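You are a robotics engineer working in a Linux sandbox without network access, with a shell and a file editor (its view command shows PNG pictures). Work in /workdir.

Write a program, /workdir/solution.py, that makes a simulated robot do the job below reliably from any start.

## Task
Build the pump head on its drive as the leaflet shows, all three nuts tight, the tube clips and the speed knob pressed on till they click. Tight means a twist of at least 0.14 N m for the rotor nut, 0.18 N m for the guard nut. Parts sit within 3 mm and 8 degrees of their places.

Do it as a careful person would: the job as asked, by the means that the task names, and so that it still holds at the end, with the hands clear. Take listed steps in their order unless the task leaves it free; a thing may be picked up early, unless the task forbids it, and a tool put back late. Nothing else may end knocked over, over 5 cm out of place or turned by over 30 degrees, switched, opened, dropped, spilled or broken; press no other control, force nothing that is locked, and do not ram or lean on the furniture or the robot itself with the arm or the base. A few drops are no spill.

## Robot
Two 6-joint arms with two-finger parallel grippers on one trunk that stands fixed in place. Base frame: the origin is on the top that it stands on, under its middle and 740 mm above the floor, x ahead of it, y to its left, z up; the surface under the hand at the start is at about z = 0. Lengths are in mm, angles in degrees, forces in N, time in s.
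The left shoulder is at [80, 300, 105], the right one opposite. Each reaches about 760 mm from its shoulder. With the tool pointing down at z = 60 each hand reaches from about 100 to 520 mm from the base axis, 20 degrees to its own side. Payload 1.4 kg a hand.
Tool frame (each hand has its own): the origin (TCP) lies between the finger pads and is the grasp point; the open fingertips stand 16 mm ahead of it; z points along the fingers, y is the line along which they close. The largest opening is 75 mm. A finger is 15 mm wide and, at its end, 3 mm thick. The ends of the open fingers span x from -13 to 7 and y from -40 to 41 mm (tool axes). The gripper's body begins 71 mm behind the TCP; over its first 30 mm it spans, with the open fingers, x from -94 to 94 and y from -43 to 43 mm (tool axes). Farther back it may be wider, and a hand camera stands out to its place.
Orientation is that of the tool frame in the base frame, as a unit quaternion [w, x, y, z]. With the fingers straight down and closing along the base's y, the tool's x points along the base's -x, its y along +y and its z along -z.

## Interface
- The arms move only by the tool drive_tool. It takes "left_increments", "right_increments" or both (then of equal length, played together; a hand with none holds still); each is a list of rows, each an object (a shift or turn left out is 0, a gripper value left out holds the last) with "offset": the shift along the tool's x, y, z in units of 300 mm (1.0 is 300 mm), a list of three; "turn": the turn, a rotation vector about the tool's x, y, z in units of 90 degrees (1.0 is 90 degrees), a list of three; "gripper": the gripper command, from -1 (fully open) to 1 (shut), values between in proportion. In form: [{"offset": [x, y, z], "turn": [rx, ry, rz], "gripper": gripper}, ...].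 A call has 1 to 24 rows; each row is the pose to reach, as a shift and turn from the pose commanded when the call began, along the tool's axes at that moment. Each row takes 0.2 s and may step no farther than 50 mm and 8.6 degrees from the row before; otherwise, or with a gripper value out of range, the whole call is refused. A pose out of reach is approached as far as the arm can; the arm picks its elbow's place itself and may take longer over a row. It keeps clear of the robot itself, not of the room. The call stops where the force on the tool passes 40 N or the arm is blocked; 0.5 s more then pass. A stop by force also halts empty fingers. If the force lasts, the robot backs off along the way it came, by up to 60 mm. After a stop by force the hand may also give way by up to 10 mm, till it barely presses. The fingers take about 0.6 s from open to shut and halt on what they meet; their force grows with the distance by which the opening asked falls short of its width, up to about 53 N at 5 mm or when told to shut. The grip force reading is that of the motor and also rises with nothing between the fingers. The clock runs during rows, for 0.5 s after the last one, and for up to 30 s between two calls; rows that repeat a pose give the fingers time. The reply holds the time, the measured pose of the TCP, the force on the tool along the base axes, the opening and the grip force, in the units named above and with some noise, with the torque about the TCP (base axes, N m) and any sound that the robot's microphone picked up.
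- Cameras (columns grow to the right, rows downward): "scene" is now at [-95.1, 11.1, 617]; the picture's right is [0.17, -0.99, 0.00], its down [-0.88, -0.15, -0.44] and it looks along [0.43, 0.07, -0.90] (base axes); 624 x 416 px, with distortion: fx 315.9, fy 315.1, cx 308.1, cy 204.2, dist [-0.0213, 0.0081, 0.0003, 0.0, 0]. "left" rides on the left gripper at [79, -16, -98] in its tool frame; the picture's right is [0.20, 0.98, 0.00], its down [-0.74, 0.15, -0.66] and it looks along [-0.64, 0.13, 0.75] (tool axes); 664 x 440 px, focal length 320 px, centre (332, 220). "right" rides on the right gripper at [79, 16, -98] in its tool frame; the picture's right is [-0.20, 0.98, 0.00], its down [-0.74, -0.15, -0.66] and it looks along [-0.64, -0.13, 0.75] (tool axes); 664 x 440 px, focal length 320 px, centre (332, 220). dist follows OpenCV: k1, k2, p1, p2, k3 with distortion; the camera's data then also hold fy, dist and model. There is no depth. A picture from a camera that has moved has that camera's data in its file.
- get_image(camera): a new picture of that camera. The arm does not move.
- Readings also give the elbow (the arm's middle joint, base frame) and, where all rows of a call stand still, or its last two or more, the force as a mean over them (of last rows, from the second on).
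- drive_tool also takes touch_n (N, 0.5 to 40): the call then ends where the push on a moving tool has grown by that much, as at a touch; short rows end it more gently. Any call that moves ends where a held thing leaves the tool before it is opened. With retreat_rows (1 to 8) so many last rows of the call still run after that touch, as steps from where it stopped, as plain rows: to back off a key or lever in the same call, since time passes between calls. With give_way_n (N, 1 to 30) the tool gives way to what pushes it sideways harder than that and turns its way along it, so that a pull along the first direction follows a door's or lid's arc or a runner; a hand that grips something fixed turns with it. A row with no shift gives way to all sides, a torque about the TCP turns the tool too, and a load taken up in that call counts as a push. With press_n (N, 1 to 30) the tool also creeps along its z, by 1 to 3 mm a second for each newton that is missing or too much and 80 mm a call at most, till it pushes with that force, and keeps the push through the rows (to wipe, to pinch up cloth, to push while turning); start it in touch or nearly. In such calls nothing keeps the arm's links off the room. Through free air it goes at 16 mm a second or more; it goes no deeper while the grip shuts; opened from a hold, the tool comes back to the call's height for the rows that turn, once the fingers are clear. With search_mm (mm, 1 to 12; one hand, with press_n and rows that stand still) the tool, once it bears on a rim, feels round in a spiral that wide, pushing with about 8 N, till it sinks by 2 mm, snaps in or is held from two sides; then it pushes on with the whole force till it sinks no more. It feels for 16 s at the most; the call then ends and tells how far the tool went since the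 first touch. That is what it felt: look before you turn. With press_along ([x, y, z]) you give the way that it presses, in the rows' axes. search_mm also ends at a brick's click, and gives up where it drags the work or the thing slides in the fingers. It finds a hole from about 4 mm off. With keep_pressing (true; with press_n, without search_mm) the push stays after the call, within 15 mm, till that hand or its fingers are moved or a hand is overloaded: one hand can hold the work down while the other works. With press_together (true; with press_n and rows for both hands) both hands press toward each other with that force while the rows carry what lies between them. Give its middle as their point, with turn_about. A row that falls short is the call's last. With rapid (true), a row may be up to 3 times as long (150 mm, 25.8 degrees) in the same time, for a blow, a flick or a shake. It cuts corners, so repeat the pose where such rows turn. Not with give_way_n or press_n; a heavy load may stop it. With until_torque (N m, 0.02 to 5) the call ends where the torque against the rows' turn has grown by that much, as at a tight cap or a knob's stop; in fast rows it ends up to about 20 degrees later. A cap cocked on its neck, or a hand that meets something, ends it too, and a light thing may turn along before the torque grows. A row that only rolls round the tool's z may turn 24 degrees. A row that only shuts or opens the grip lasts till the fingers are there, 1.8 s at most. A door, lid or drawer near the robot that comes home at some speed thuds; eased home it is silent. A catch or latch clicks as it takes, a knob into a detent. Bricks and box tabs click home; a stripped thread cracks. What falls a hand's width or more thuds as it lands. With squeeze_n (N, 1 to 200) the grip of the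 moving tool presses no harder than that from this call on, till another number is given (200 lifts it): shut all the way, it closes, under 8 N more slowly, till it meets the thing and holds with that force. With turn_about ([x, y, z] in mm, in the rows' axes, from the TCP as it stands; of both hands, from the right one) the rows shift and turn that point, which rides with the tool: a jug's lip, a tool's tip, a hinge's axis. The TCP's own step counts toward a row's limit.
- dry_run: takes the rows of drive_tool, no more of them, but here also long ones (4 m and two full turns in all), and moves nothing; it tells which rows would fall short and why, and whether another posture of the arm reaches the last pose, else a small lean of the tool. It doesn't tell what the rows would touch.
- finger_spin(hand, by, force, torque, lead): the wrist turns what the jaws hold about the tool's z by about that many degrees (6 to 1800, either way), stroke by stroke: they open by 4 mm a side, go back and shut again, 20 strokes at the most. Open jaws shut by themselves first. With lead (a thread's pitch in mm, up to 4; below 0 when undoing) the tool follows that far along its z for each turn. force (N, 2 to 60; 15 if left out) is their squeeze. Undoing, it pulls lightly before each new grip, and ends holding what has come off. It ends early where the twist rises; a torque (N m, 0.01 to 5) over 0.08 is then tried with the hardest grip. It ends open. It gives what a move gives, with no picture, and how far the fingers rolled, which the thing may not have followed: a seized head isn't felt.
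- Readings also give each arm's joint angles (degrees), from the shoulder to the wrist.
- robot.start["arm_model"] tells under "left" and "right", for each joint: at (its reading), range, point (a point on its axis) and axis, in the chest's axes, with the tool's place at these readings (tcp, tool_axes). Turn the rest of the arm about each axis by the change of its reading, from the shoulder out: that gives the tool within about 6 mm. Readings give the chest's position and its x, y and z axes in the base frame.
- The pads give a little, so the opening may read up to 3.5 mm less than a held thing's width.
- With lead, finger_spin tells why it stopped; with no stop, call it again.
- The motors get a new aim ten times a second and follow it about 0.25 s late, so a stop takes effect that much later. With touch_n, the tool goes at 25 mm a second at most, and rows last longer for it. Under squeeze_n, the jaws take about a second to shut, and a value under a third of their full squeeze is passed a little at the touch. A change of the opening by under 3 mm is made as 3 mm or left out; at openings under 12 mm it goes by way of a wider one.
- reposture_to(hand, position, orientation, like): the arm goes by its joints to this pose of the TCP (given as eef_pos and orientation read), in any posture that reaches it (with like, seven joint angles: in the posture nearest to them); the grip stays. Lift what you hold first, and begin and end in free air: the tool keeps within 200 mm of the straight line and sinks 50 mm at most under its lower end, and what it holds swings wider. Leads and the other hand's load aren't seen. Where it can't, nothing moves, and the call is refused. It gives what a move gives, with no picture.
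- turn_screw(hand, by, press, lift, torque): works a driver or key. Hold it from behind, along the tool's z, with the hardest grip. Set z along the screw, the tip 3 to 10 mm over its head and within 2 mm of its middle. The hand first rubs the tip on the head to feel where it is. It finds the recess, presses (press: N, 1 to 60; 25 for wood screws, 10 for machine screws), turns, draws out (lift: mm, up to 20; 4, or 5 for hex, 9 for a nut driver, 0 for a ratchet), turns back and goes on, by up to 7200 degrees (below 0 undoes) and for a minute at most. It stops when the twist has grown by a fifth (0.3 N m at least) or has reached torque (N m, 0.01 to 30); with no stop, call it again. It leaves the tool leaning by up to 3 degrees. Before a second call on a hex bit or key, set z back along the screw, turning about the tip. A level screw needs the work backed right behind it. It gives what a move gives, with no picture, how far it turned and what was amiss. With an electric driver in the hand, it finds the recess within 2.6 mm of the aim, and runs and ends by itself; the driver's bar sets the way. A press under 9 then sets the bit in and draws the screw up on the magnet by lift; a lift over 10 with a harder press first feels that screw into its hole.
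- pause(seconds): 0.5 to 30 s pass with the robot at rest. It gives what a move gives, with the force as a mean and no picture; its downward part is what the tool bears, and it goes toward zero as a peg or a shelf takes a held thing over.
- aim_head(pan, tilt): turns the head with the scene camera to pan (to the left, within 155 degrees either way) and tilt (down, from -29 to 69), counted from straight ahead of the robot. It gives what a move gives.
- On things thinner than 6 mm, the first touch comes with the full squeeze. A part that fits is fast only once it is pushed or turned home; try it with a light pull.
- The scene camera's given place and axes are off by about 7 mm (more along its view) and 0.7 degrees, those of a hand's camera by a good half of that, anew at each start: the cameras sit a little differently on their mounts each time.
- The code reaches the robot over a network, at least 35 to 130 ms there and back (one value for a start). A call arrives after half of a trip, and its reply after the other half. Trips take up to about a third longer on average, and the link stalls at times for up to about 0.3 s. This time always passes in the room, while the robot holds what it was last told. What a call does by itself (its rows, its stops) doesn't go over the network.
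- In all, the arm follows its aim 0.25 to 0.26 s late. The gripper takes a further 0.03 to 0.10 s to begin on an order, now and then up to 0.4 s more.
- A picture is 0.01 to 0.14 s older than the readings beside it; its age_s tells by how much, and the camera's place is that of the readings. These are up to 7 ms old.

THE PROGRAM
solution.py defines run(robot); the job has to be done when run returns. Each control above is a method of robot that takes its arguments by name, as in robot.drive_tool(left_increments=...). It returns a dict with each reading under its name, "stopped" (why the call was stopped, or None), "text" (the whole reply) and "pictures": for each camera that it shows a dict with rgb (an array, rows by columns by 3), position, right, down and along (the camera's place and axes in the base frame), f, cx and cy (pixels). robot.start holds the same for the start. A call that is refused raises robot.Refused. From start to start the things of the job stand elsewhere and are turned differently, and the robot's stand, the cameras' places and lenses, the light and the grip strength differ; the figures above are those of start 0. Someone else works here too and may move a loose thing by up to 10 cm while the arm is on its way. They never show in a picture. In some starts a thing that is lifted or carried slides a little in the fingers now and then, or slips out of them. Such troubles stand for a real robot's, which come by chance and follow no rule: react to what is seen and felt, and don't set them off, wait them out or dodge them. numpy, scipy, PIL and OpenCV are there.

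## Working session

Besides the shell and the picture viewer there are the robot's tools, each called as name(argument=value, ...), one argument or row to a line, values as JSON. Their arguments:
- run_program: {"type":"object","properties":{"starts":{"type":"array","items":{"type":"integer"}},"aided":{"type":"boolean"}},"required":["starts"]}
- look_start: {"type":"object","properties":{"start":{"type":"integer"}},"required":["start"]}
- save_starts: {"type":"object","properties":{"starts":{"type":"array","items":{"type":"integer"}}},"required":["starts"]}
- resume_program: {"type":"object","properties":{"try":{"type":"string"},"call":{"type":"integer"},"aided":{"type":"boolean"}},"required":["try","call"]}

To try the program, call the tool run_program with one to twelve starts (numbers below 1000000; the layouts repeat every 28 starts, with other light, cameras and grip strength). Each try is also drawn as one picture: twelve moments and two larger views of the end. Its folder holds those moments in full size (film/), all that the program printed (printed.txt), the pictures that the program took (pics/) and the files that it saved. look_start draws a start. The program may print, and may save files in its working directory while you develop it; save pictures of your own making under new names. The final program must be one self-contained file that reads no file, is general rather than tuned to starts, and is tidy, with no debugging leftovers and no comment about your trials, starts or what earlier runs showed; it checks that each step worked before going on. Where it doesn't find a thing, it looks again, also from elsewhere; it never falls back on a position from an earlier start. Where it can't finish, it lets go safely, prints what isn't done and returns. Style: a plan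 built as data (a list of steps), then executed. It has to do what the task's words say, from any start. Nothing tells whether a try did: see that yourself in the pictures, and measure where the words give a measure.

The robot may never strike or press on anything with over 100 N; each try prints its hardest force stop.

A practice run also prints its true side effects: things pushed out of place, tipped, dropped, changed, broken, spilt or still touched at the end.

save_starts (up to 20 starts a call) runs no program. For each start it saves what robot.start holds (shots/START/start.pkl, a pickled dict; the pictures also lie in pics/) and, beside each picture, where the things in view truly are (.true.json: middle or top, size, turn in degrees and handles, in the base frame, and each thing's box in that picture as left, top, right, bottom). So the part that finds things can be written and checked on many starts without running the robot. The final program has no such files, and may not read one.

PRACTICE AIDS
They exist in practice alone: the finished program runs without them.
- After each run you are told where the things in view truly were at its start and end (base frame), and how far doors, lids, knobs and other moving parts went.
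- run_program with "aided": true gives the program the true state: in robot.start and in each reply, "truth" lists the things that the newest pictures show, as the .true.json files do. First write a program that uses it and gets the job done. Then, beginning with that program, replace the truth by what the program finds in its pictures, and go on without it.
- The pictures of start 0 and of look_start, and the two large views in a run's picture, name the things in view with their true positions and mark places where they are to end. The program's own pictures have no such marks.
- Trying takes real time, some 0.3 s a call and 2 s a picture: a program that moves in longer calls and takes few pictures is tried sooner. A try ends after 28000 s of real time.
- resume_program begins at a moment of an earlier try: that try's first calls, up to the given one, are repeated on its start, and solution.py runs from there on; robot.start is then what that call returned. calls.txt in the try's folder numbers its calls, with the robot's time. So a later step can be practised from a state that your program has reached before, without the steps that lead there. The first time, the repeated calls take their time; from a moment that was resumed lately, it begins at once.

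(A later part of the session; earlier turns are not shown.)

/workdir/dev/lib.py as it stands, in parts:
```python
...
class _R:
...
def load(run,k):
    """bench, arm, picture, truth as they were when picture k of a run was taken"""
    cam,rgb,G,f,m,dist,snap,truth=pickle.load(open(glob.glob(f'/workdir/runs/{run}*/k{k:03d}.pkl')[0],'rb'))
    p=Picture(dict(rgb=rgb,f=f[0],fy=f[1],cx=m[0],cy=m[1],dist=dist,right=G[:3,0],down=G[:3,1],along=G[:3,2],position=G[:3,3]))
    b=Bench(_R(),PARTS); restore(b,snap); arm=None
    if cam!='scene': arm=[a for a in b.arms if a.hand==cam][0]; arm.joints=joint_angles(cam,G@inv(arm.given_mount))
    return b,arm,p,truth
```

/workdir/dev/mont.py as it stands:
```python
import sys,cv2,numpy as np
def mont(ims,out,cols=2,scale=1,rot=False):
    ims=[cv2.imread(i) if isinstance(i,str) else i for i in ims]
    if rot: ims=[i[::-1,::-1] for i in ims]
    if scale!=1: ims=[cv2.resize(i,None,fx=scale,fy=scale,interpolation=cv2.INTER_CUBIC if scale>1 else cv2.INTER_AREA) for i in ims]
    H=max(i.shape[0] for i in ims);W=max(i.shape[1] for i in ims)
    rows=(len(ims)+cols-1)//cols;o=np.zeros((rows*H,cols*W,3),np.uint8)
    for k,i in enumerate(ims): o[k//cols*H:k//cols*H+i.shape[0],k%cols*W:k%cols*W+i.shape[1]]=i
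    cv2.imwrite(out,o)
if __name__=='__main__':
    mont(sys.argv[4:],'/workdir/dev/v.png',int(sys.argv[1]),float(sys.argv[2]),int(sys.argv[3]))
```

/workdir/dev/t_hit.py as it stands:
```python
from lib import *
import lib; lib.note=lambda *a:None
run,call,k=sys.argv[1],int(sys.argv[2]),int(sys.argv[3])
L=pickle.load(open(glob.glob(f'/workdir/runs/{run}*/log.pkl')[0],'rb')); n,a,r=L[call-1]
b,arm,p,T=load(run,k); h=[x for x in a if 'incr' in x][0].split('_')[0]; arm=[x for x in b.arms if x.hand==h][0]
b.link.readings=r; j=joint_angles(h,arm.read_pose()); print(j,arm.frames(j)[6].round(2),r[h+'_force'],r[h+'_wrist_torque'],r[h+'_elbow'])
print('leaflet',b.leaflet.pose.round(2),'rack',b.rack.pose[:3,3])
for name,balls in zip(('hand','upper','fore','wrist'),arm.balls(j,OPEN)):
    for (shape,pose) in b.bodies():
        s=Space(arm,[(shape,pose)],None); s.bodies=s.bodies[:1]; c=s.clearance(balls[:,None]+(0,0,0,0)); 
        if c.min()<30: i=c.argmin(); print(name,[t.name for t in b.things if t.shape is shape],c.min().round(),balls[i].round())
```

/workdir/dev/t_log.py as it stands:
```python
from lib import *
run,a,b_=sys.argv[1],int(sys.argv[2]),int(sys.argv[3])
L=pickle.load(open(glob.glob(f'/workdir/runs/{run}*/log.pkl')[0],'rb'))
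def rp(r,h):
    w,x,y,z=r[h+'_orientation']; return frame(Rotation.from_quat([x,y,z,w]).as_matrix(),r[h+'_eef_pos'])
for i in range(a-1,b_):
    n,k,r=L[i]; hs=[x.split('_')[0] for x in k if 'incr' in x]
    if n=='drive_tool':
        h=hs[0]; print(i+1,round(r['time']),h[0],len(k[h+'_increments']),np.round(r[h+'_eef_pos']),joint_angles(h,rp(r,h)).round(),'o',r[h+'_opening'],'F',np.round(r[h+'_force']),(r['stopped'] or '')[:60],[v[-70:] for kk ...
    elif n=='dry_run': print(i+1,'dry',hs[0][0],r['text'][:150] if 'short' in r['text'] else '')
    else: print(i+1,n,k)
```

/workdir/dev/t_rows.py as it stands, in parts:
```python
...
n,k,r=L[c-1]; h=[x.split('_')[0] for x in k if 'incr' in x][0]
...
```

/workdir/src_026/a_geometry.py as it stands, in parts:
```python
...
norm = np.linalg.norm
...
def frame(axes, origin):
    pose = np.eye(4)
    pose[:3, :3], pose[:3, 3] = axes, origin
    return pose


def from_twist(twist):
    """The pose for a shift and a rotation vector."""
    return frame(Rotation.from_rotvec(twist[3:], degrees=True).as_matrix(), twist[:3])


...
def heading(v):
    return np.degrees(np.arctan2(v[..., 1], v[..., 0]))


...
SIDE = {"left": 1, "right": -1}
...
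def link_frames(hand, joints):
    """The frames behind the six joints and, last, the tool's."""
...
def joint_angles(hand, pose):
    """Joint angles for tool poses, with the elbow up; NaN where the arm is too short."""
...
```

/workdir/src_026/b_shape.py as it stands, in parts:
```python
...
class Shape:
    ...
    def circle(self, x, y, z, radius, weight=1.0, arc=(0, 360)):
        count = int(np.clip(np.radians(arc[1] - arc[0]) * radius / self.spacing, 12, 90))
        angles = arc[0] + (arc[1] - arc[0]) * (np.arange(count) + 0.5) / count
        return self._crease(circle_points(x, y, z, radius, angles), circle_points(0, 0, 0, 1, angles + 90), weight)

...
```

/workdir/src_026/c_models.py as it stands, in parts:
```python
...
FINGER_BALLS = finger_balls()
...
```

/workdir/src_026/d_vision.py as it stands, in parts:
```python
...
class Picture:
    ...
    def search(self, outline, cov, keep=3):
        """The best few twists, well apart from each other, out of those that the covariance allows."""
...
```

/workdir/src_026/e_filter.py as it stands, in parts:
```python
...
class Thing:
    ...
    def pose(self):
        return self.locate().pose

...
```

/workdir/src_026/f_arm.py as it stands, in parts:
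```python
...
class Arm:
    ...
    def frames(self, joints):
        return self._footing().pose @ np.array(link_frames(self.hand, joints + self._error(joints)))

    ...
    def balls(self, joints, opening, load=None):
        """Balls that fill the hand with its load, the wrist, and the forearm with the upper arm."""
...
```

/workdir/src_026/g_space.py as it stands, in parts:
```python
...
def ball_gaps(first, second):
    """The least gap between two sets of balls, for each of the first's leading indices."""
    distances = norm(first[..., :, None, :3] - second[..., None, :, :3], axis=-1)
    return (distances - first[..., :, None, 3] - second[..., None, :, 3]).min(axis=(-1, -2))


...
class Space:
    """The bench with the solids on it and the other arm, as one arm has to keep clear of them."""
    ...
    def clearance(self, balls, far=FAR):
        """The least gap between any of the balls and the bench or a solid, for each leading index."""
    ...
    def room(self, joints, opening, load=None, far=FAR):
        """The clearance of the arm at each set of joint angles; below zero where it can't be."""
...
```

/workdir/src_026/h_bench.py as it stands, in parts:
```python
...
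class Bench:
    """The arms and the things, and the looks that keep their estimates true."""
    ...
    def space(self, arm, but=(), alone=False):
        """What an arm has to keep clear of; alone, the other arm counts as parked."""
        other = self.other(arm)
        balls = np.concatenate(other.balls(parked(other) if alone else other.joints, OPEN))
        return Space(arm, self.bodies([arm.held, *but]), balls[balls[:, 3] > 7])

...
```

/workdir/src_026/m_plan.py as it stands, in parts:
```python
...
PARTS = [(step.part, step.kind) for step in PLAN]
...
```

View /workdir/dev/v.png

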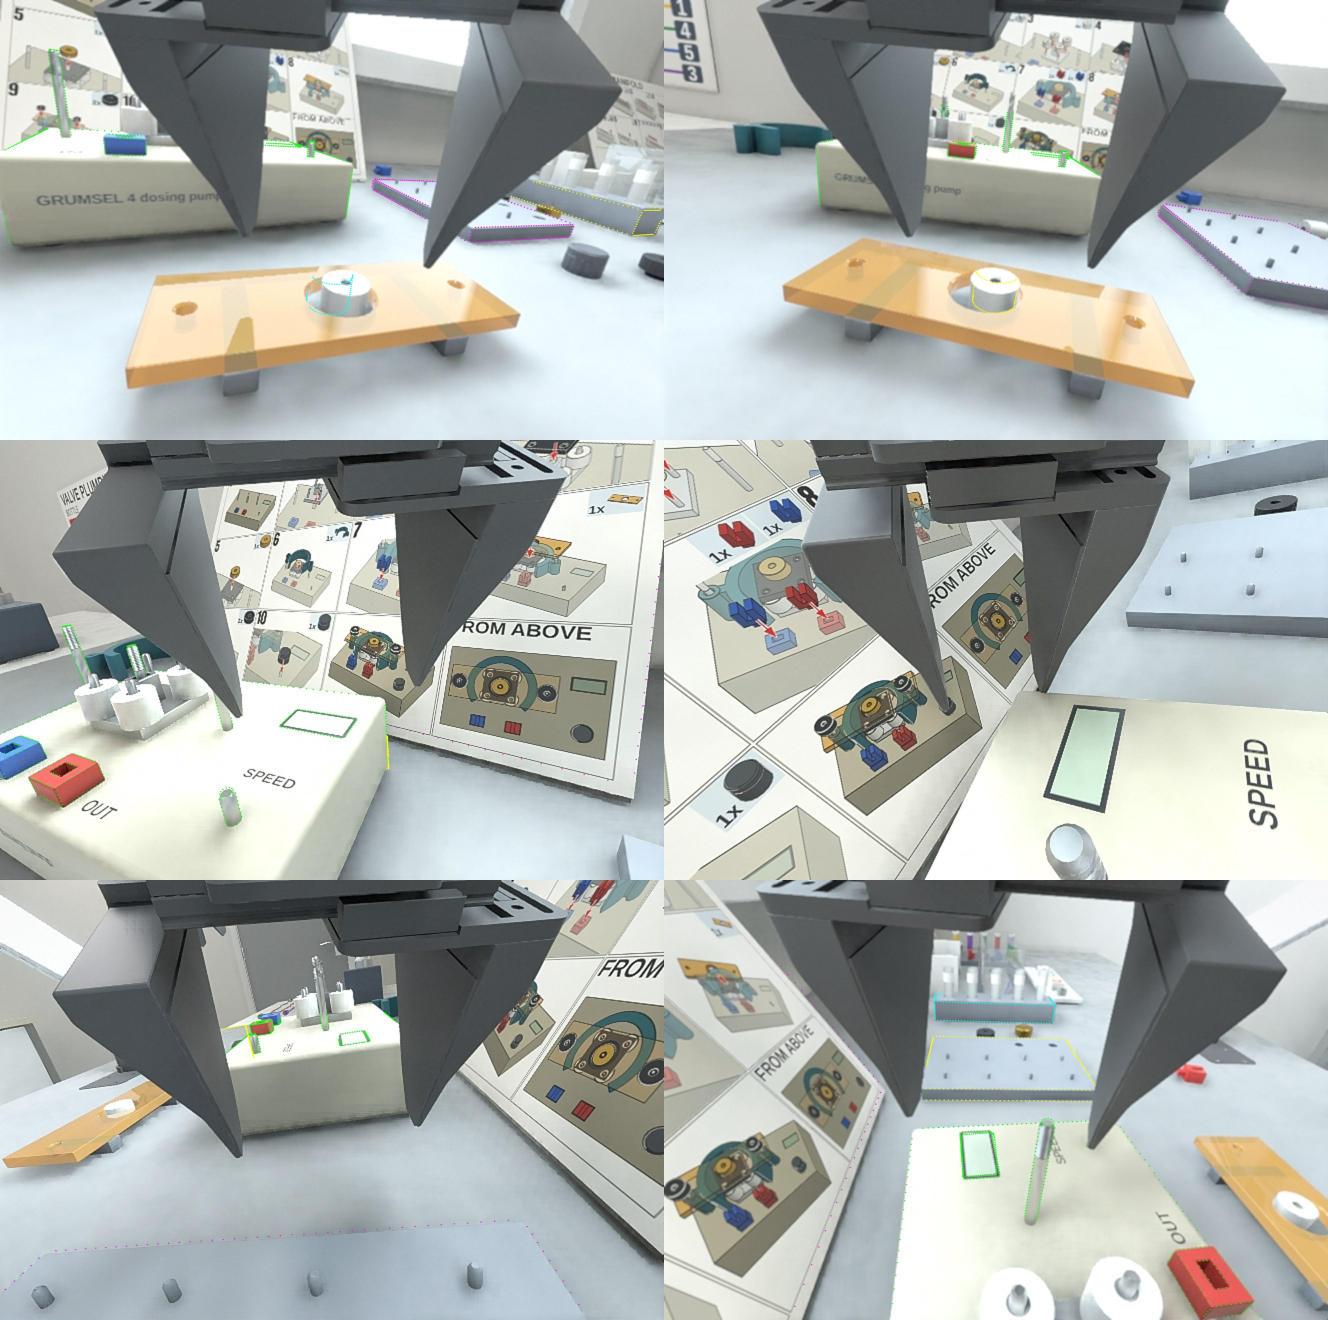

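```bash
cd /workdir/dev && python t_hit.py 026_start409 1175 318; python t_log.py 026_start409 1172 1178 | cut -c1-250; sed -n '/def match/,$p' ../src/d_vision.py
```

```text
[ 29.74  38.91 -20.53 -41.7   32.23  45.26] [[ -0.11  -0.99   0.03 478.33]
 [ -0.74   0.1    0.67   3.91]
 [ -0.67   0.06  -0.74  68.71]
 [  0.     0.     0.     1.  ]] [-1.0, -0.5, -0.1] [0.01, 0.01, -0.01] [221.0, -208.0, 309.9]
leaflet [[  1.    -0.03   0.02 522.14]
 [  0.03   1.    -0.   101.17]
 [ -0.02   0.     1.     0.05]
 [  0.     0.     0.     1.  ]] rack [ 403.36 -363.17    0.53]
hand ['drive'] 1.0 [440.  13.  57.   2.]
hand ['leaflet'] 27.0 [516.   5.  53.   2.]
1172 dry l 
1173 2046 l 14 [175. 438. 194.] [ 50. -44.  32. -27.  -0.  -0.] o 75.0 F [ 2. -1.  1.]  
1174 dry r 
1175 2050 r 19 [464.   2.  65.] [ 30.  39. -21. -42.  32.  45.] o 75.0 F [-1. -0. -0.] stopped in row 19 (right hand): the force on the tool passed 
1176 dry r 
1177 2052 r 3 [451.  30.  93.] [ 34.  31. -11. -54.  25.  31.] o 75.0 F [3. 1. 1.]  
1178 get_image {'camera': 'right'}
    def match(self, shape, guesses, blockers, keep=3):
        """Matches for the best of the guesses, each a pose with its covariance, the best first."""
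        leads = []
        for pose, cov in guesses:
            outline = self.outline(shape, pose, blockers, 150)
            if len(outline.weights) >= 15:
                leads += [(score, pose, cov, twist) for score, twist in self.search(outline, cov, max(keep // len(guesses), 2))]
        leads.sort(key=lambda lead: -lead[0])
        matches = [(self.refine(shape, pose, cov, blockers, twist), pose, cov) for _, pose, cov, twist in leads[:keep]]
        return sorted(matches, key=lambda found: -self.merit(shape, found[0]))
```

```bash
cd /workdir/dev && cat t_rows.py; python - <<'E'
from lib import *
import lib; lib.note=lambda *a:None
L=pickle.load(open('/workdir/runs/026_start409/log.pkl','rb')); n,a,r=L[1174]
b,_,p,T=load('026_start409',318); arm=b.arms[1]
print([(t['centre'],t['yaw']) for t in T if t['name']=='pump drive'], b.drive.pose[:3,3],heading(b.drive.pose[:3,0]))
print(arm.lag, arm.joints, arm.aim)
sp=b.space(arm,alone=True)
for row in a['right_increments']:
    P=arm.command@from_twist(np.r_[np.array(row['offset'])*300,np.array(row['turn'])*90]); j=joint_angles('right',P)+arm.lag
    print(j.round(),arm.frames(j)[6][:3,3].round(),sp.room(j[None],75)[0].round())
print(r['text'][:700])
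E
```

```text
from lib import *
run,c=sys.argv[1],int(sys.argv[2])
L=pickle.load(open(glob.glob(f'/workdir/runs/{run}*/log.pkl')[0],'rb'))
def rp(r,h):
    w,x,y,z=r[h+'_orientation']; return frame(Rotation.from_quat([x,y,z,w]).as_matrix(),r[h+'_eef_pos'])
n,k,r=L[c-1]; h=[x.split('_')[0] for x in k if 'incr' in x][0]
prev=[x[2] for x in L[:c-1] if h+'_eef_pos' in x[2]][-1]; P=rp(prev,h)
print(L[c-2][2]['text'][:600]); print([v for kk,v in r.items() if 'out of reach' in kk]); print('real before',prev[h+'_joint angles'],'after',r[h+'_joint angles'],'mine',joint_angles(h,rp(r,h)).round())
for i,row in enumerate(k[h+'_increments']):
    Q=P@from_twist(np.r_[np.array(row['offset'])*300,np.array(row['turn'])*90]); print(i+1,Q[:3,3].round(),joint_angles(h,Q).round())
[([388.0, 114.0, 57.0], -86.0)] [404.73 116.87   0.  ] -85.94789615370514
[ 0.01 -3.5  -3.14  3.33  0.98  1.05] [-49.61 -41.03  35.04 -30.35  -1.26  -0.96] [-50. -45.  32. -27.  -0.  -0.]
[-48. -43.  30. -27.   1.   1.] [ 204. -438.  200.] 36.0
[-43. -38.  27. -28.   3.   4.] [ 228. -435.  207.] 40.0
[-39. -33.  24. -29.   5.   7.] [ 254. -430.  212.] 40.0
[-34. -29.  21. -29.   7.   9.] [ 281. -422.  217.] 40.0
[-29. -24.  17. -30.   9.  12.] [ 308. -411.  219.] 40.0
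[-25. -19.  14. -31.  11.  15.] [ 335. -397.  221.] 40.0
[-20. -15.  11. -31.  13.  18.] [ 362. -379.  220.] 40.0
[-15. -10.   8. -32.  14.  20.] [ 387. -357.  218.] 40.0
[-11.  -5.   4. -33.  16.  23.] [ 412. -332.  215.] 40.0
[ -6.  -0.   1. -33.  18.  26.] [ 434. -303.  209.] 40.0
[ -2.   4.  -2. -34.  20.  29.] [ 454. -270.  202.] 40.0
[  3.   9.  -5. -35.  22.  31.] [ 471. -234.  193.] 40.0
[  8.  14.  -9. -35.  24.  34.] [ 484. -195.  182.] 40.0
[ 13.  19. -12. -36.  26.  37.] [ 492. -154.  169.] 40.0
[ 17.  24. -15. -37.  28.  40.] [ 496. -111.  155.] 40.0
[ 22.  28. -19. -37.  30.  42.] [494. -68. 140.] 40.0
[ 26.  33. -22. -38.  32.  45.] [488. -26. 123.] 40.0
[ 31.  37. -25. -39.  34.  47.] [477.  15. 106.] 36.0
[ 32.  39. -26. -39.  34.  48.] [471.  31.  99.] 29.0
time: 2050.5
left_eef_pos: [175.4, 438.2, 193.4]
left_orientation: [0.308, -0.397, 0.853, 0.144]
left_force: [0.3, 0.3, -0.5]
left_wrist_torque: [0.0, 0.01, 0.02]
left_opening: 75.0
left_finger_force: 0.1
left_joint angles: [-50.0, -44.5, 0.0, 121.7, 63.2, 90.0, -0.1]
left_elbow: [-46.0, 173.1, 293.0]
right_eef_pos: [463.6, 2.3, 65.4]
right_orientation: [0.229, -0.617, 0.712, 0.243]
right_force: [-1.0, -0.5, -0.1]
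right_wrist_torque: [0.01, 0.01, -0.01]
right_opening: 75.0
right_finger_force: 0.0
right_joint angles: [29.7, 39.0, 0.0, 69.4, 48.3, 57.8, -45.3]
right_elbow: [221.0, -208.0, 309.9]
right joints allow a turn about the tool's z of: [170.0, -70.0]
chest position: [-0.1, 0.1, 105.0]
```

```bash
cd /workdir/dev && python - <<'E'
from lib import *
A=[];D=[]
for r in sorted(glob.glob('/workdir/runs/026_start*'))+sorted(glob.glob('/workdir/runs/023_start*')):
    a=[];d=[]
    for f in sorted(glob.glob(r+'/k*.pkl'))[::3]:
        s=pickle.load(open(f,'rb'))[6]
        for h,arm in zip(SIDE,s['arms']):
            a.append(arm['lag']); d.append(arm['joints']-joint_angles(h,arm['command']))
    a=np.array(a);d=np.array(d); print(r[-12:],np.abs(a).max(0).round(1),np.abs(d-a).max(0).round(1)); A.append(a);D.append(d)
A=np.concatenate(A);D=np.concatenate(D)
for q in (0.5,5,50,95,99.5): print(q,np.percentile(A,q,axis=0).round(2),np.percentile(D,q,axis=0).round(2),np.percentile(D-A,q,axis=0).round(2))
E
```

```text
026_start371 [0.7 1.6 2.9 1.7 1.7 2.2] [1.9 2.  1.4 1.9 1.8 1.8]
026_start381 [0.5 1.  1.1 1.  0.9 1.5] [1.5 2.5 1.8 1.7 2.2 2.1]
026_start385 [0.8 1.1 1.6 1.1 0.5 1.6] [2.1 2.5 1.5 1.8 2.2 2.8]
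026_start392 [0.7 1.  1.1 1.2 0.9 1.2] [1.9 1.3 2.2 1.2 1.2 1.5]
026_start394 [1.  1.9 2.  2.5 1.5 3. ] [2.1 3.1 1.7 2.  2.1 2.7]
026_start397 [0.9 1.2 1.1 1.7 0.8 2.7] [1.8 1.7 1.6 1.8 2.1 3.4]
026_start399 [1.  0.9 1.2 1.5 0.7 2.2] [2.  2.1 1.9 1.6 2.  1.8]
026_start403 [0.5 1.2 1.4 1.  1.  1.5] [1.6 1.5 1.2 1.5 1.8 1.6]
026_start405 [1.1 3.4 2.3 3.  1.4 2.8] [2.1 2.8 2.1 2.1 1.1 2.7]
026_start409 [1.7 3.5 3.4 3.3 1.6 2.7] [2.2 4.1 4.2 4.1 4.2 1.8]
026_start411 [0.4 1.  1.3 0.9 0.6 1.2] [1.2 1.4 1.6 1.1 0.8 1.2]
026_start413 [0.9 2.1 2.8 1.4 0.8 1.6] [1.9 2.2 2.3 3.2 2.  1.9]
023_start367 [0.6 1.5 2.2 1.8 0.8 1.9] [3.1 1.6 1.8 1.8 2.  2.6]
023_start369 [0.6 1.1 1.1 1.1 0.7 2.5] [2.3 1.4 1.3 1.2 2.  1.7]
023_start371 [0.7 1.2 2.5 1.7 0.8 1.4] [1.4 2.8 1.7 2.  1.7 2.3]
023_start374 [0.6 1.  1.8 1.2 0.7 1. ] [1.7 1.5 1.1 1.4 1.9 2.7]
023_start375 [0.6 1.1 1.8 1.2 0.9 1.5] [1.4 2.3 1.5 1.7 1.1 2.3]
023_start376 [1.1 1.  1.8 2.7 1.  2.6] [2.2 2.2 2.3 2.2 1.4 2.6]
023_start377 [1.1 1.9 1.9 2.1 0.9 2.6] [1.8 1.5 1.5 2.4 0.7 2.6]
023_start378 [0.7 1.4 1.7 2.  0.9 1.6] [1.3 1.8 1.7 1.8 1.9 2. ]
023_start381 [0.9 2.2 3.5 2.1 1.5 2.8] [2.  2.  2.3 2.3 2.1 2.2]
023_start383 [0.4 1.7 3.2 3.4 1.  2.8] [1.4 2.1 2.  2.3 1.9 2.3]
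023_start384 [1.  1.4 1.6 2.3 1.5 2.8] [2.6 3.5 3.1 3.4 3.  2. ]
023_start385 [0.3 0.8 1.1 0.8 0.4 0.4] [0.6 0.9 1.4 1.3 0.7 0.8]
0.5 [-0.76 -3.5  -3.14 -1.01 -0.27 -0.36] [-1.62 -1.62 -2.03 -1.78 -1.51 -1.31] [-1.69 -2.06 -1.55 -3.17 -2.09 -2.01]
5 [-0.24 -0.45 -1.11 -0.36 -0.08 -0.05] [-0.7  -1.02 -0.86 -0.81 -0.72 -0.69] [-0.74 -1.27 -0.68 -1.16 -1.08 -1.12]
50 [ 0.07  0.19 -0.    0.15  0.2   0.25] [ 0.09  0.06 -0.06  0.    0.14  0.19] [-0.   -0.04  0.   -0.07 -0.01 -0.01]
95 [0.4  0.89 0.54 0.91 0.68 1.38] [1.08 0.83 0.9  1.   0.81 1.57] [1.05 0.72 1.   0.65 0.55 0.67]
99.5 [0.78 1.18 1.65 3.33 1.03 2.55] [2.05 1.99 1.96 1.96 1.87 2.74] [2.04 3.44 2.84 1.81 1.77 2.12]
```

```bash
cd /workdir/dev && python - <<'E'
from lib import *
F=[]
for r in sorted(glob.glob('/workdir/runs/026_start*'))+sorted(glob.glob('/workdir/runs/02[23]_start*')):
    L=pickle.load(open(r+'/log.pkl','rb')); big=[]
    for i,((n,k,x),(n2,_,_)) in enumerate(zip(L,L[1:])):
        if n=='drive_tool' and n2=='get_image' and 'squeeze_n' not in k:
            h=[a.split('_')[0] for a in k if 'incr' in a][0]; f=np.array(x[h+'_force']); F.append(f)
            if norm(f)>6: big.append((i+1,f.round().tolist()))
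    if big: print(r[-12:],big[:6])
F=np.array(F); print(len(F),np.percentile(norm(F,axis=1),[50,90,99,99.9]))
E
grep -v "  see\|moved \[" ../runs/026_start397/notes.txt | grep -n "" | sed -n '/CHECKPOINT 3 /,/CHECKPOINT 2 /p' | grep -v "stroke\|height\|creep" | cut -c1-250 | head -60
```

```text
026_start409 [(912, [-6.0, -5.0, 22.0]), (1042, [0.0, -6.0, 7.0])]
5511 [1.32 2.55 3.75 4.54]
227:[673 t1013 p140] CHECKPOINT 3 673 cpu 163
228:[678 t1022 p141]    identify guard nut 1 True [('knob', 0.48, 0.33, 1.0, 1), ('guard nut 1', 0.75, 0.7, 1.0, 1)] True [ 397.2 -371.8   13.3] tilt 90.0
229:[678 t1022 p141] cost 74.0
230:[678 t1022 p141] leg right (26.6, (0, 0, 10), -85, 0) 0 7 0 [158.   -47.07  13.3 ]
231:[686 t1038 p142] closed in [-0.47  1.15  0.57  0.15  0.45 -0.07] [0.1, 0.3, 0.3]
232:[694 t1050 p143] set down [-0.22 -0.68 -0.58 -0.06  0.17 -0.05] [-0.5, 0.5, 2.9]
233:[699 t1054 p144]    identify guard nut 1 True [('knob', 0.47, 0.3, 1.0, 1), ('guard nut 1', 0.74, 0.71, 1.0, 1)] True [161.5 -52.8  13.5] tilt 89.0
234:[699 t1054 p144] cost 43.0
235:[699 t1054 p144] leg right (26.6, (0, 0, 10), 60, 1.5) 0 7 0 [382.86  60.   100.02]
236:[707 t1066 p145] closed in [-0.15  0.7   0.33 -0.04 -0.26  0.32] [0.4, 0.1, 0.6]
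237:[718 t1081 p148] SETBACK the drive has moved 
238:[728 t1099 p148] set down [-0.22 -0.08  0.2  -0.23 -0.03  0.32] [-0.9, -0.2, 1.4]
239:[735 t1107 p149]    search guard nut 1:263,-314 guard nut 2:160,-52 knob:261,-219
240:[764 t1150 p158]    search guard nut 1:264,-314 guard nut 2:160,-52 knob:261,-219
241:[767 t1153 p159]    identify guard nut 1 True [('guard nut 1', 0.77, 0.65, 1.0, 1), ('knob', 0.62, 0.51, 1.0, 1)] True [ 265.9 -314.5    8. ] tilt 0.0
242:[767 t1153 p159]    identify knob None [None, None] None [ 260.8 -218.6   12.7] tilt 0.0
243:[767 t1153 p159] cost 30.0
244:[767 t1153 p159] leg right (26.6, (0, 0, 10), 25, 1.5) 0 7 0 [382.86  59.93 100.03]
245:[777 t1167 p160] closed in [ 0.5   0.55  0.54 -0.18  0.01  0.15] [0.3, -0.2, 1.4]
246:[782 t1172 p161] REPLY drive_tool {'stopped': 'stopped in row 7 (right hand): the held thing left the tool; the commanded pose is now the measured one', 'stopped in row 7 (right hand)': 'the held thing left the tool; the commanded pose is now the
247:[782 t1172 p161] SETBACK the guard nut 1 has slipped out of the fingers 
248:[786 t1175 p162]    identify guard nut 1 False [('guard nut 1', 0.68, 0.31, 1.0, 0), ('knob', 0.58, 0.48, 1.0, 0)] None [ 398.4 -122.8  136.8] tilt 3.0
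249:[789 t1178 p163]    identify guard nut 1 False [('guard nut 1', 0.62, 0.18, 1.0, 0), ('knob', 0.28, 0.16, 1.0, 1)] None [ 398.1 -122.7  136.9] tilt 3.0
250:[794 t1188 p164]    identify guard nut 1 False [('guard nut 1', 0.6, 0.13, 0.54, 0), ('knob', 0.4, 0.11, 0.38, 1)] None [ 398.2 -122.7  136.9] tilt 3.0
251:[797 t1193 p165]    search guard nut 1:364,-173 guard nut 2:261,-219 knob:161,-55
252:[800 t1200 p166]    identify guard nut 1 True [('guard nut 1', 0.73, 0.66, 1.0, 1), ('knob', 0.48, 0.43, 1.0, 1)] True [ 368.2 -175.     8. ] tilt 179.0
253:[800 t1200 p166]    identify guard nut 2 None [('guard nut 2', 0.55, 0.38, 0.67, -1), ('knob', 0.79, 0.74, 0.65, 1)] True [161.5 -54.8  10.6] tilt 0.0
254:[800 t1200 p166] cost 102.0
255:[800 t1200 p166] leg right (26.6, (0, 0, 10), -135, 8) 0 7 10 [171.93 125.    13.3 ]
256:[807 t1214 p167] closed in [ 0.47 -0.08  0.49  0.01 -0.1   0.18] [-0.9, 0.9, 0.2]
257:[814 t1226 p168] set down [-1.61 -0.22  0.39 -0.09 -0.22  0.08] [-0.9, 1.7, 1.4]
258:[819 t1232 p169]    identify guard nut 1 True [('knob', 0.49, 0.35, 1.0, 1), ('guard nut 1', 0.78, 0.76, 1.0, 1)] True [164.1 128.2  13.3] tilt 90.0
259:[819 t1232 p169] cost 44.0
260:[819 t1232 p169] leg left (26.6, (0, 0, 10), -45, 1.5) 0 7 0 [382.77  59.97 100.02]
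261:[825 t1242 p169] SETBACK the robot does not let the arm go that way 
262:[831 t1250 p170]    search guard nut 1:160,-52 guard nut 2:261,-219 knob:165,128
263:[860 t1297 p179]    search guard nut 1:162,131 guard nut 2:160,-52 knob:261,-219
264:[863 t1303 p180]    identify guard nut 1 True [('guard nut 1', 0.73, 0.67, 1.0, 0), ('knob', 0.58, 0.35, 1.0, 0)] True [164.1 126.7  13.3] tilt 89.0
265:[863 t1303 p180] cost 51.0
266:[863 t1303 p180] leg left (26.6, (0, 0, 10), -50, 1.5) 0 7 0 [382.63  60.09 100.03]
267:[871 t1315 p181] REPLY drive_tool {'left hand out of reach, approached as far as the arm can': "row 4 (row 4: the arm would meet the robot's body; short by 4.0 mm and 0.0 degrees)"}
268:[871 t1315 p181] SETBACK the arm fell short of a pose 
269:[875 t1319 p182]    identify guard nut 1 True [('guard nut 1', 0.66, 0.63, 1.0, 0), ('knob', 0.41, 0.32, 1.0, 0)] True [164.4 127.4  13.2] tilt 90.0
270:[875 t1319 p182] cost 55.0
271:[875 t1319 p182] leg left (26.6, (0, 0, 10), -40, 8) 0 7 0 [382.62  60.04 100.03]
272:[879 t1326 p182] SETBACK the robot does not let the arm go that way 
273:[883 t1330 p183]    identify guard nut 1 True [('guard nut 1', 0.64, 0.6, 1.0, 0), ('knob', 0.38, 0.14, 1.0, 0)] True [164.5 127.7  13.3] tilt 90.0
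274:[883 t1330 p183] cost 57.0
275:[883 t1330 p183] leg left (26.6, (0, 0, 10), 55, 8) 0 7 0 [382.61  60.02 100.03]
276:[888 t1344 p183] SETBACK the robot does not let the arm go that way 
277:[892 t1349 p184]    identify guard nut 1 True [('guard nut 1', 0.66, 0.6, 1.0, 0), ('knob', 0.37, 0.29, 1.0, 0)] True [164.6 127.9  12.9] tilt 92.0
278:[892 t1349 p184] cost 61.0
279:[892 t1349 p184] drag [ 49.5 -49.5   0. ]
280:[892 t1349 p184] press with left 300 10 1.8
281:[904 t1380 p186] closed in [-0.93  0.27 -1.87  0.14  0.16  0.33] [0.0, -0.2, 5.5]
282:[910 t1387 p187]    identify guard nut 1 False [('guard nut 1', 0.1, 0.06, 1.0, 0), ('knob', 0.11, 0.09, 1.0, 1)] None [208.   84.6  12.3] tilt 0.0
283:[913 t1392 p188]    identify guard nut 1 False [('guard nut 1', 0.09, 0.08, 1.0, 0), ('knob', 0.1, 0.06, 1.0, 1)] None [208.   84.6  12.3] tilt 0.0
284:[919 t1403 p189]    identify guard nut 1 False [('guard nut 1', 0.27, 0.19, 1.0, 1), ('knob', 0.26, 0.17, 1.0, 1)] None [208.   84.6  12.3] tilt 0.0
285:[923 t1411 p190]    search guard nut 1:156,123 guard nut 2:160,-52 knob:261,-219
286:[926 t1415 p191]    identify guard nut 1 True [('guard nut 1', 0.66, 0.64, 1.0, 0), ('knob', 0.33, 0.27, 1.0, 1)] True [158.  119.3  13.3] tilt 90.0
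```

```bash
cd /workdir/dev && grep "p14[678]\]" ../runs/026_start397/notes.txt | cut -c1-200; python - <<'E'
from lib import *
import lib; lib.note=lambda *a:None
def rp(r,h):
    w,x,y,z=r[h+'_orientation']; return frame(Rotation.from_quat([x,y,z,w]).as_matrix(),r[h+'_eef_pos'])
b=Bench(lib._R(),PARTS)
for run in sorted(glob.glob('/workdir/runs/026_start*')):
  L=pickle.load(open(run+'/log.pkl','rb'))
  for c,(n,k,r) in enumerate(L):
    m=re.search(r"would fall short: row (\d+)(.{0,110})",r.get('text','')) if n=='dry_run' else None
    if not m: continue
    h=[x.split('_')[0] for x in k if 'incr' in x][0]
    P=rp([x[2] for x in L[:c] if h+'_eef_pos' in x[2]][-1],h); row=k[h+'_increments'][int(m.group(1))-1]
    Q=P@from_twist(np.r_[np.array(row['offset'])*300,np.array(row['turn'])*90]); j=joint_angles(h,Q); arm=b.arms[h=='right']
    hand,upper,fore,wrist=arm.balls(j,40); sp=Space(arm,[],None)
    print(run[-3:],c+1,h,Q[:3,3].round(),j.round(),[round(float(sp.clearance(x[None]+(0,0,0,0),100)[0])) for x in (hand[hand[:,3]>7],fore,wrist)],round(float(ball_gaps(np.concatenate([hand,wrist]),upper))),m.group(2)[:70])
E
```

```text
[710 t1069 p146]    see r guard nut 1 True 0.59 0.7 [-1.9  0.2 -0.3  0.   1.4 -0. ]
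[718 t1081 p148]    see l drive False
[718 t1081 p148] SETBACK the drive has moved 
[728 t1099 p148] set down [-0.22 -0.08  0.2  -0.23 -0.03  0.32] [-0.9, -0.2, 1.4]
385 603 right [ 239. -225.   77.] [ -2. -54.  66. -53.  37.  35.] [-3, 86, 62] 16 , 24 (row 23: the arm would meet the robot's body; short by 17.0 mm an
397 825 left [153. 132.  32.] [-82. -41.  69. -58.  34.  43.] [24, 67, 47] 48 , 5 (row 4: the arm would meet the robot's body; short by 10.0 mm and 
397 879 left [149. 137.  41.] [-88. -44.  68. -53.  41.  49.] [23, 69, 47] 45 , 4, 5 (row 3: the arm would meet the robot's body; short by 7.0 mm an
397 888 left [151. 129.  55.] [-106.  -21.   62.  -34.   37. -106.] [20, 69, 21] 31 , 3, 4, 5 (row 2: the arm would meet the robot's body; short by 8.0 mm
397 931 left [147. 123.  48.] [-100.  -29.   63.  -40.   28. -105.] [30, 84, 26] 43 , 3, 4, 5 (row 2: the arm would meet the robot's body; short by 11.0 m
```

```bash
cd /workdir/dev && cat > t_body.py <<'E'
from lib import *
import lib; lib.note=lambda *a:None
def rp(r,h):
    w,x,y,z=r[h+'_orientation']; return frame(Rotation.from_quat([x,y,z,w]).as_matrix(),r[h+'_eef_pos'])
b=Bench(lib._R(),PARTS); OK=[];BAD=[]
for run in sorted(glob.glob('/workdir/runs/02[0236]_start*')):
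  L=pickle.load(open(run+'/log.pkl','rb')); last={}
  for c,(n,k,r) in enumerate(L):
    if 'left_eef_pos' in r and n!='dry_run': last=r
    if n!='dry_run' or not last: continue
    m=re.search(r"would fall short: row ([\d, ]+)\(row (\d+): (.{0,32})",r.get('text',''))
    h=[x.split('_')[0] for x in k if 'incr' in x][0]; P=rp(last,h)
    Q=np.array([P@from_twist(np.r_[np.array(row['offset'])*300,np.array(row['turn'])*90]) for row in k[h+'_increments']]); J=joint_angles(h,Q)*(SIDE[h],1,1,1,SIDE[h],SIDE[h])
    if not m: OK.append(J)
    elif 'meet' in m.group(3): BAD.append(J[int(m.group(1).split(',')[0])-1])
OK=np.concatenate(OK); OK=OK[np.isfinite(OK).all(1)]; BAD=np.array(BAD); pickle.dump((OK,BAD),open('body.pkl','wb')); print(len(OK),len(BAD))
E
python t_body.py; python - <<'E'
import sys; sys.path.insert(0,'/workdir/dev')
from lib import *
OK,BAD=pickle.load(open('/workdir/dev/body.pkl','rb')); b=Bench(_R() if '_R' in dir() else __import__('lib')._R(),PARTS); arm=b.arms[0]
def feats(J):
    hand,upper,fore,wrist=arm.balls(J,40); n=2*len(FINGER_BALLS); out=[]
    for g in (hand[:,:n:4],hand[:,n:-4],hand[:,-4:],wrist,fore):
        out.append((norm(g[...,:2],axis=-1)-g[...,3]).min(1))
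    for g in (hand[:,n:-4],hand[:,-4:]):
        out.append((norm(g[...,:2]-(60,300),axis=-1)-g[...,3]).min(1)); out.append(ball_gaps(g,upper))
    return np.array(out).T
print('axis: fingers palm cam wrist fore | base palm, upper palm, base cam, upper cam')
print(np.c_[BAD,feats(BAD)].round().astype(int)); F=feats(OK[::2]); print(np.percentile(F,[0,0.02,0.1,0.5],axis=0).round())
E
```

```text
91444 12
axis: fingers palm cam wrist fore | base palm, upper palm, base cam, upper cam
[[  49  -38   65  -63  -24  -32  452  403  380  377  200  110   72   76   38]
 [ -83    3   26  -41    1   14   58   42   81   56   57  248  179  168  100]
 [ -66  -31   56  -22   20   91  207  180  112  150  174   72   16  132   76]
 [-115  -32   63  -33   24  -87  132  126  178   99  151   77   30  126   77]
 [-106  -33   62  -33   16  -97  130  124  178   85  147   79   31  138   87]
 [  -6  -27   59  -50    8   14  346  322  260  314  264  126   78   57    7]
 [ -78  -10   41  -18   -3   25  117  102  162   86   98  110   46   87   35]
 [   2  -54   66  -53  -37  -35  286  278  323  294  259   71   54   53   16]
 [ -82  -41   69  -58   34   43  166  144  170  112  183   92   49   99   64]
 [ -88  -44   68  -53   41   49  164  144  172  106  184   84   45   99   60]
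 [-106  -21   62  -34   37 -106  143  127  158   71  119   77   31  160  105]
 [-100  -29   63  -40   28 -105  137  123  177   75  139   88   43  154  102]]
[[ 59.  48.  48.  36.  39.  21.  15.   6.   4.]
 [ 71.  54.  53.  47.  55.  37.  23.  12.   8.]
 [ 78.  61.  64.  59.  63.  56.  30.  17.  15.]
 [103.  79.  79.  82.  84.  65.  51.  21.  21.]]
```

```bash
cd /workdir/dev && python - <<'E'
from lib import *
import lib
OK,BAD=pickle.load(open('/workdir/dev/body.pkl','rb'))
def wr(J):
    F=link_frames('left',J); return [f[...,:3,3] for f in F]
S=OK[OK[:,2]>52]; print(len(S))
for j in BAD:
    d=np.abs((OK-j)*(0.5,1,1,1,0.5,0.2)).max(1); i=np.argsort(d)[:2]; W=wr(j)
    print(j.round().astype(int),'elbow',W[2].round(),'w1',W[3].round(),'w2',W[4].round(),'tcp',W[6].round(),'| near ok',OK[i[0]].round().astype(int))
E
python - <<'E'
import cv2,numpy as np
r='/workdir/runs/026_start397/'
ims=[cv2.resize(cv2.imread(r+f'o{n:03d}.jpg'),(664,440)) for n in (147,148,169,181)]
cv2.imwrite('/workdir/dev/v.png',np.vstack([np.hstack(ims[i:i+2]) for i in (0,2)]))
E
```

```text
1677
[ 49 -38  65 -63 -24 -32] elbow [-33. 191. 313.] w1 [127. 378. 257.] w2 [155. 411. 197.] tcp [232. 432.  44.] | near ok [ 49 -47  57 -58 -23 -32]
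[-83   3  26 -41   1  14] elbow [ 64. 269. 369.] w1 [ 93.  27. 303.] w2 [ 95.  12. 230.] tcp [87. 18. 58.] | near ok [-83   1  24 -38   1  14]
[-66 -31  56 -22  20  91] elbow [ 12. 407. 331.] w1 [113. 181. 282.] w2 [112. 184. 209.] tcp [122. 197.  37.] | near ok [-65 -32  50 -15  19  88]
[-115  -32   63  -33   24  -87] elbow [111. 408. 329.] w1 [  8. 191. 254.] w2 [  7. 189. 180.] tcp [104. 140.  47.] | near ok [-114  -33   61  -30   24  -86]
[-106  -33   62  -33   16  -97] elbow [ 94. 418. 327.] w1 [ 26. 184. 261.] w2 [ 25. 179. 188.] tcp [104. 138.  41.] | near ok [-103  -34   59  -30   23  -81]
[ -6 -27  59 -50   8  14] elbow [-39. 310. 341.] w1 [200. 287. 261.] w2 [222. 284. 191.] tcp [233. 295.  19.] | near ok [ -9 -30  61 -53  10  23]
[-78 -10  41 -18  -3  25] elbow [ 55. 325. 365.] w1 [104.  90. 289.] w2 [101. 107. 218.] tcp [ 57. 177.  67.] | near ok [-65 -12  34 -22  -1  15]
[  2 -54  66 -53 -37 -35] elbow [-134.  294.  260.] w1 [118. 302. 268.] w2 [167. 303. 213.] tcp [239. 225.  77.] | near ok [-10 -50  59 -58 -42 -33]
[-82 -41  69 -58  34  43] elbow [ 39. 453. 303.] w1 [ 72. 210. 245.] w2 [ 78. 173. 181.] tcp [153. 132.  32.] | near ok [-76 -36  64 -55  27  41]
[-88 -44  68 -53  41  49] elbow [ 56. 463. 296.] w1 [ 62. 215. 249.] w2 [ 63. 179. 184.] tcp [149. 137.  41.] | near ok [-88 -46  63 -47  41  48]
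[-106  -21   62  -34   37 -106] elbow [ 81. 373. 351.] w1 [ 20. 157. 237.] w2 [ 22. 165. 163.] tcp [151. 129.  55.] | near ok [-106  -24   59  -29   37 -106]
[-100  -29   63  -40   28 -105] elbow [ 78. 406. 336.] w1 [ 38. 174. 247.] w2 [ 37. 166. 173.] tcp [147. 123.  48.] | near ok [ -99  -31   60  -36   28 -106]
```

View /workdir/dev/v.png

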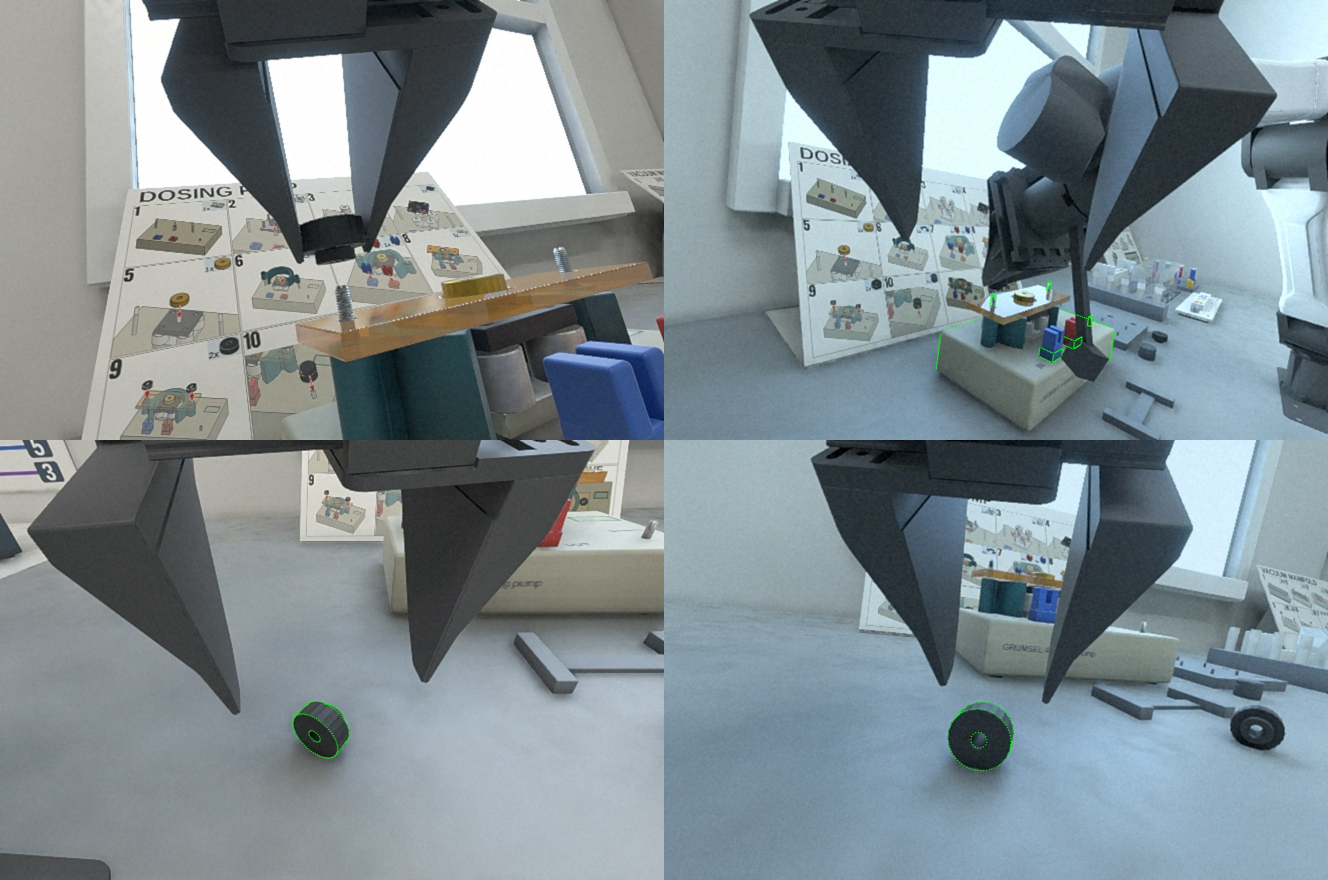

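```bash
cd /workdir/dev && python - <<'E'
from lib import *
OK,BAD=pickle.load(open('/workdir/dev/body.pkl','rb'))
im=np.full((600,1200,3),255,np.uint8)
for k,(a,off) in enumerate(((3,150),(1,90))):
    for J,c,r in ((OK,(0,150,0),1),(BAD,(0,0,255),4)):
        for j in J[J[:,2]>30]: cv2.circle(im,(int(600*k+(j[a]+off)*4),int(600-(j[2]-30)*10)),r,c,-1)
cv2.imwrite('v.png',im)
import lib; b=Bench(lib._R(),PARTS); arm=b.arms[0]
def g(J):
    hand,upper,fore,wrist=arm.balls(J,40); n=2*len(FINGER_BALLS); F=arm.frames(J)
    motor=np.concatenate([F[4][:,None,:3,3],np.zeros((len(J),1,1))],-1)
    return np.array([ball_gaps(motor,upper),ball_gaps(wrist[:,:1],upper),ball_gaps(wrist[:,1:],upper),ball_gaps(hand[:,-8:-4],upper)]).T
print(g(BAD).round()); print(np.percentile(g(OK[OK[:,2]>40]),[0,.1,1,3],axis=0).round())
E
```

```text
[[108.  67. 129.  72.]
 [216. 166. 236. 180.]
 [ 95.  77. 109.  34.]
 [ 78.  59.  97.  33.]
 [ 84.  65. 103.  37.]
 [116.  83. 137.  79.]
 [145. 121. 163.  84.]
 [ 90.  56. 112.  54.]
 [ 85.  48. 107.  49.]
 [ 81.  47. 103.  45.]
 [ 84.  64. 103.  41.]
 [ 85.  60. 106.  45.]]
[[ 76.  36.  95.  32.]
 [ 82.  48. 102.  39.]
 [ 97.  64. 117.  51.]
 [108.  76. 126.  61.]]
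```

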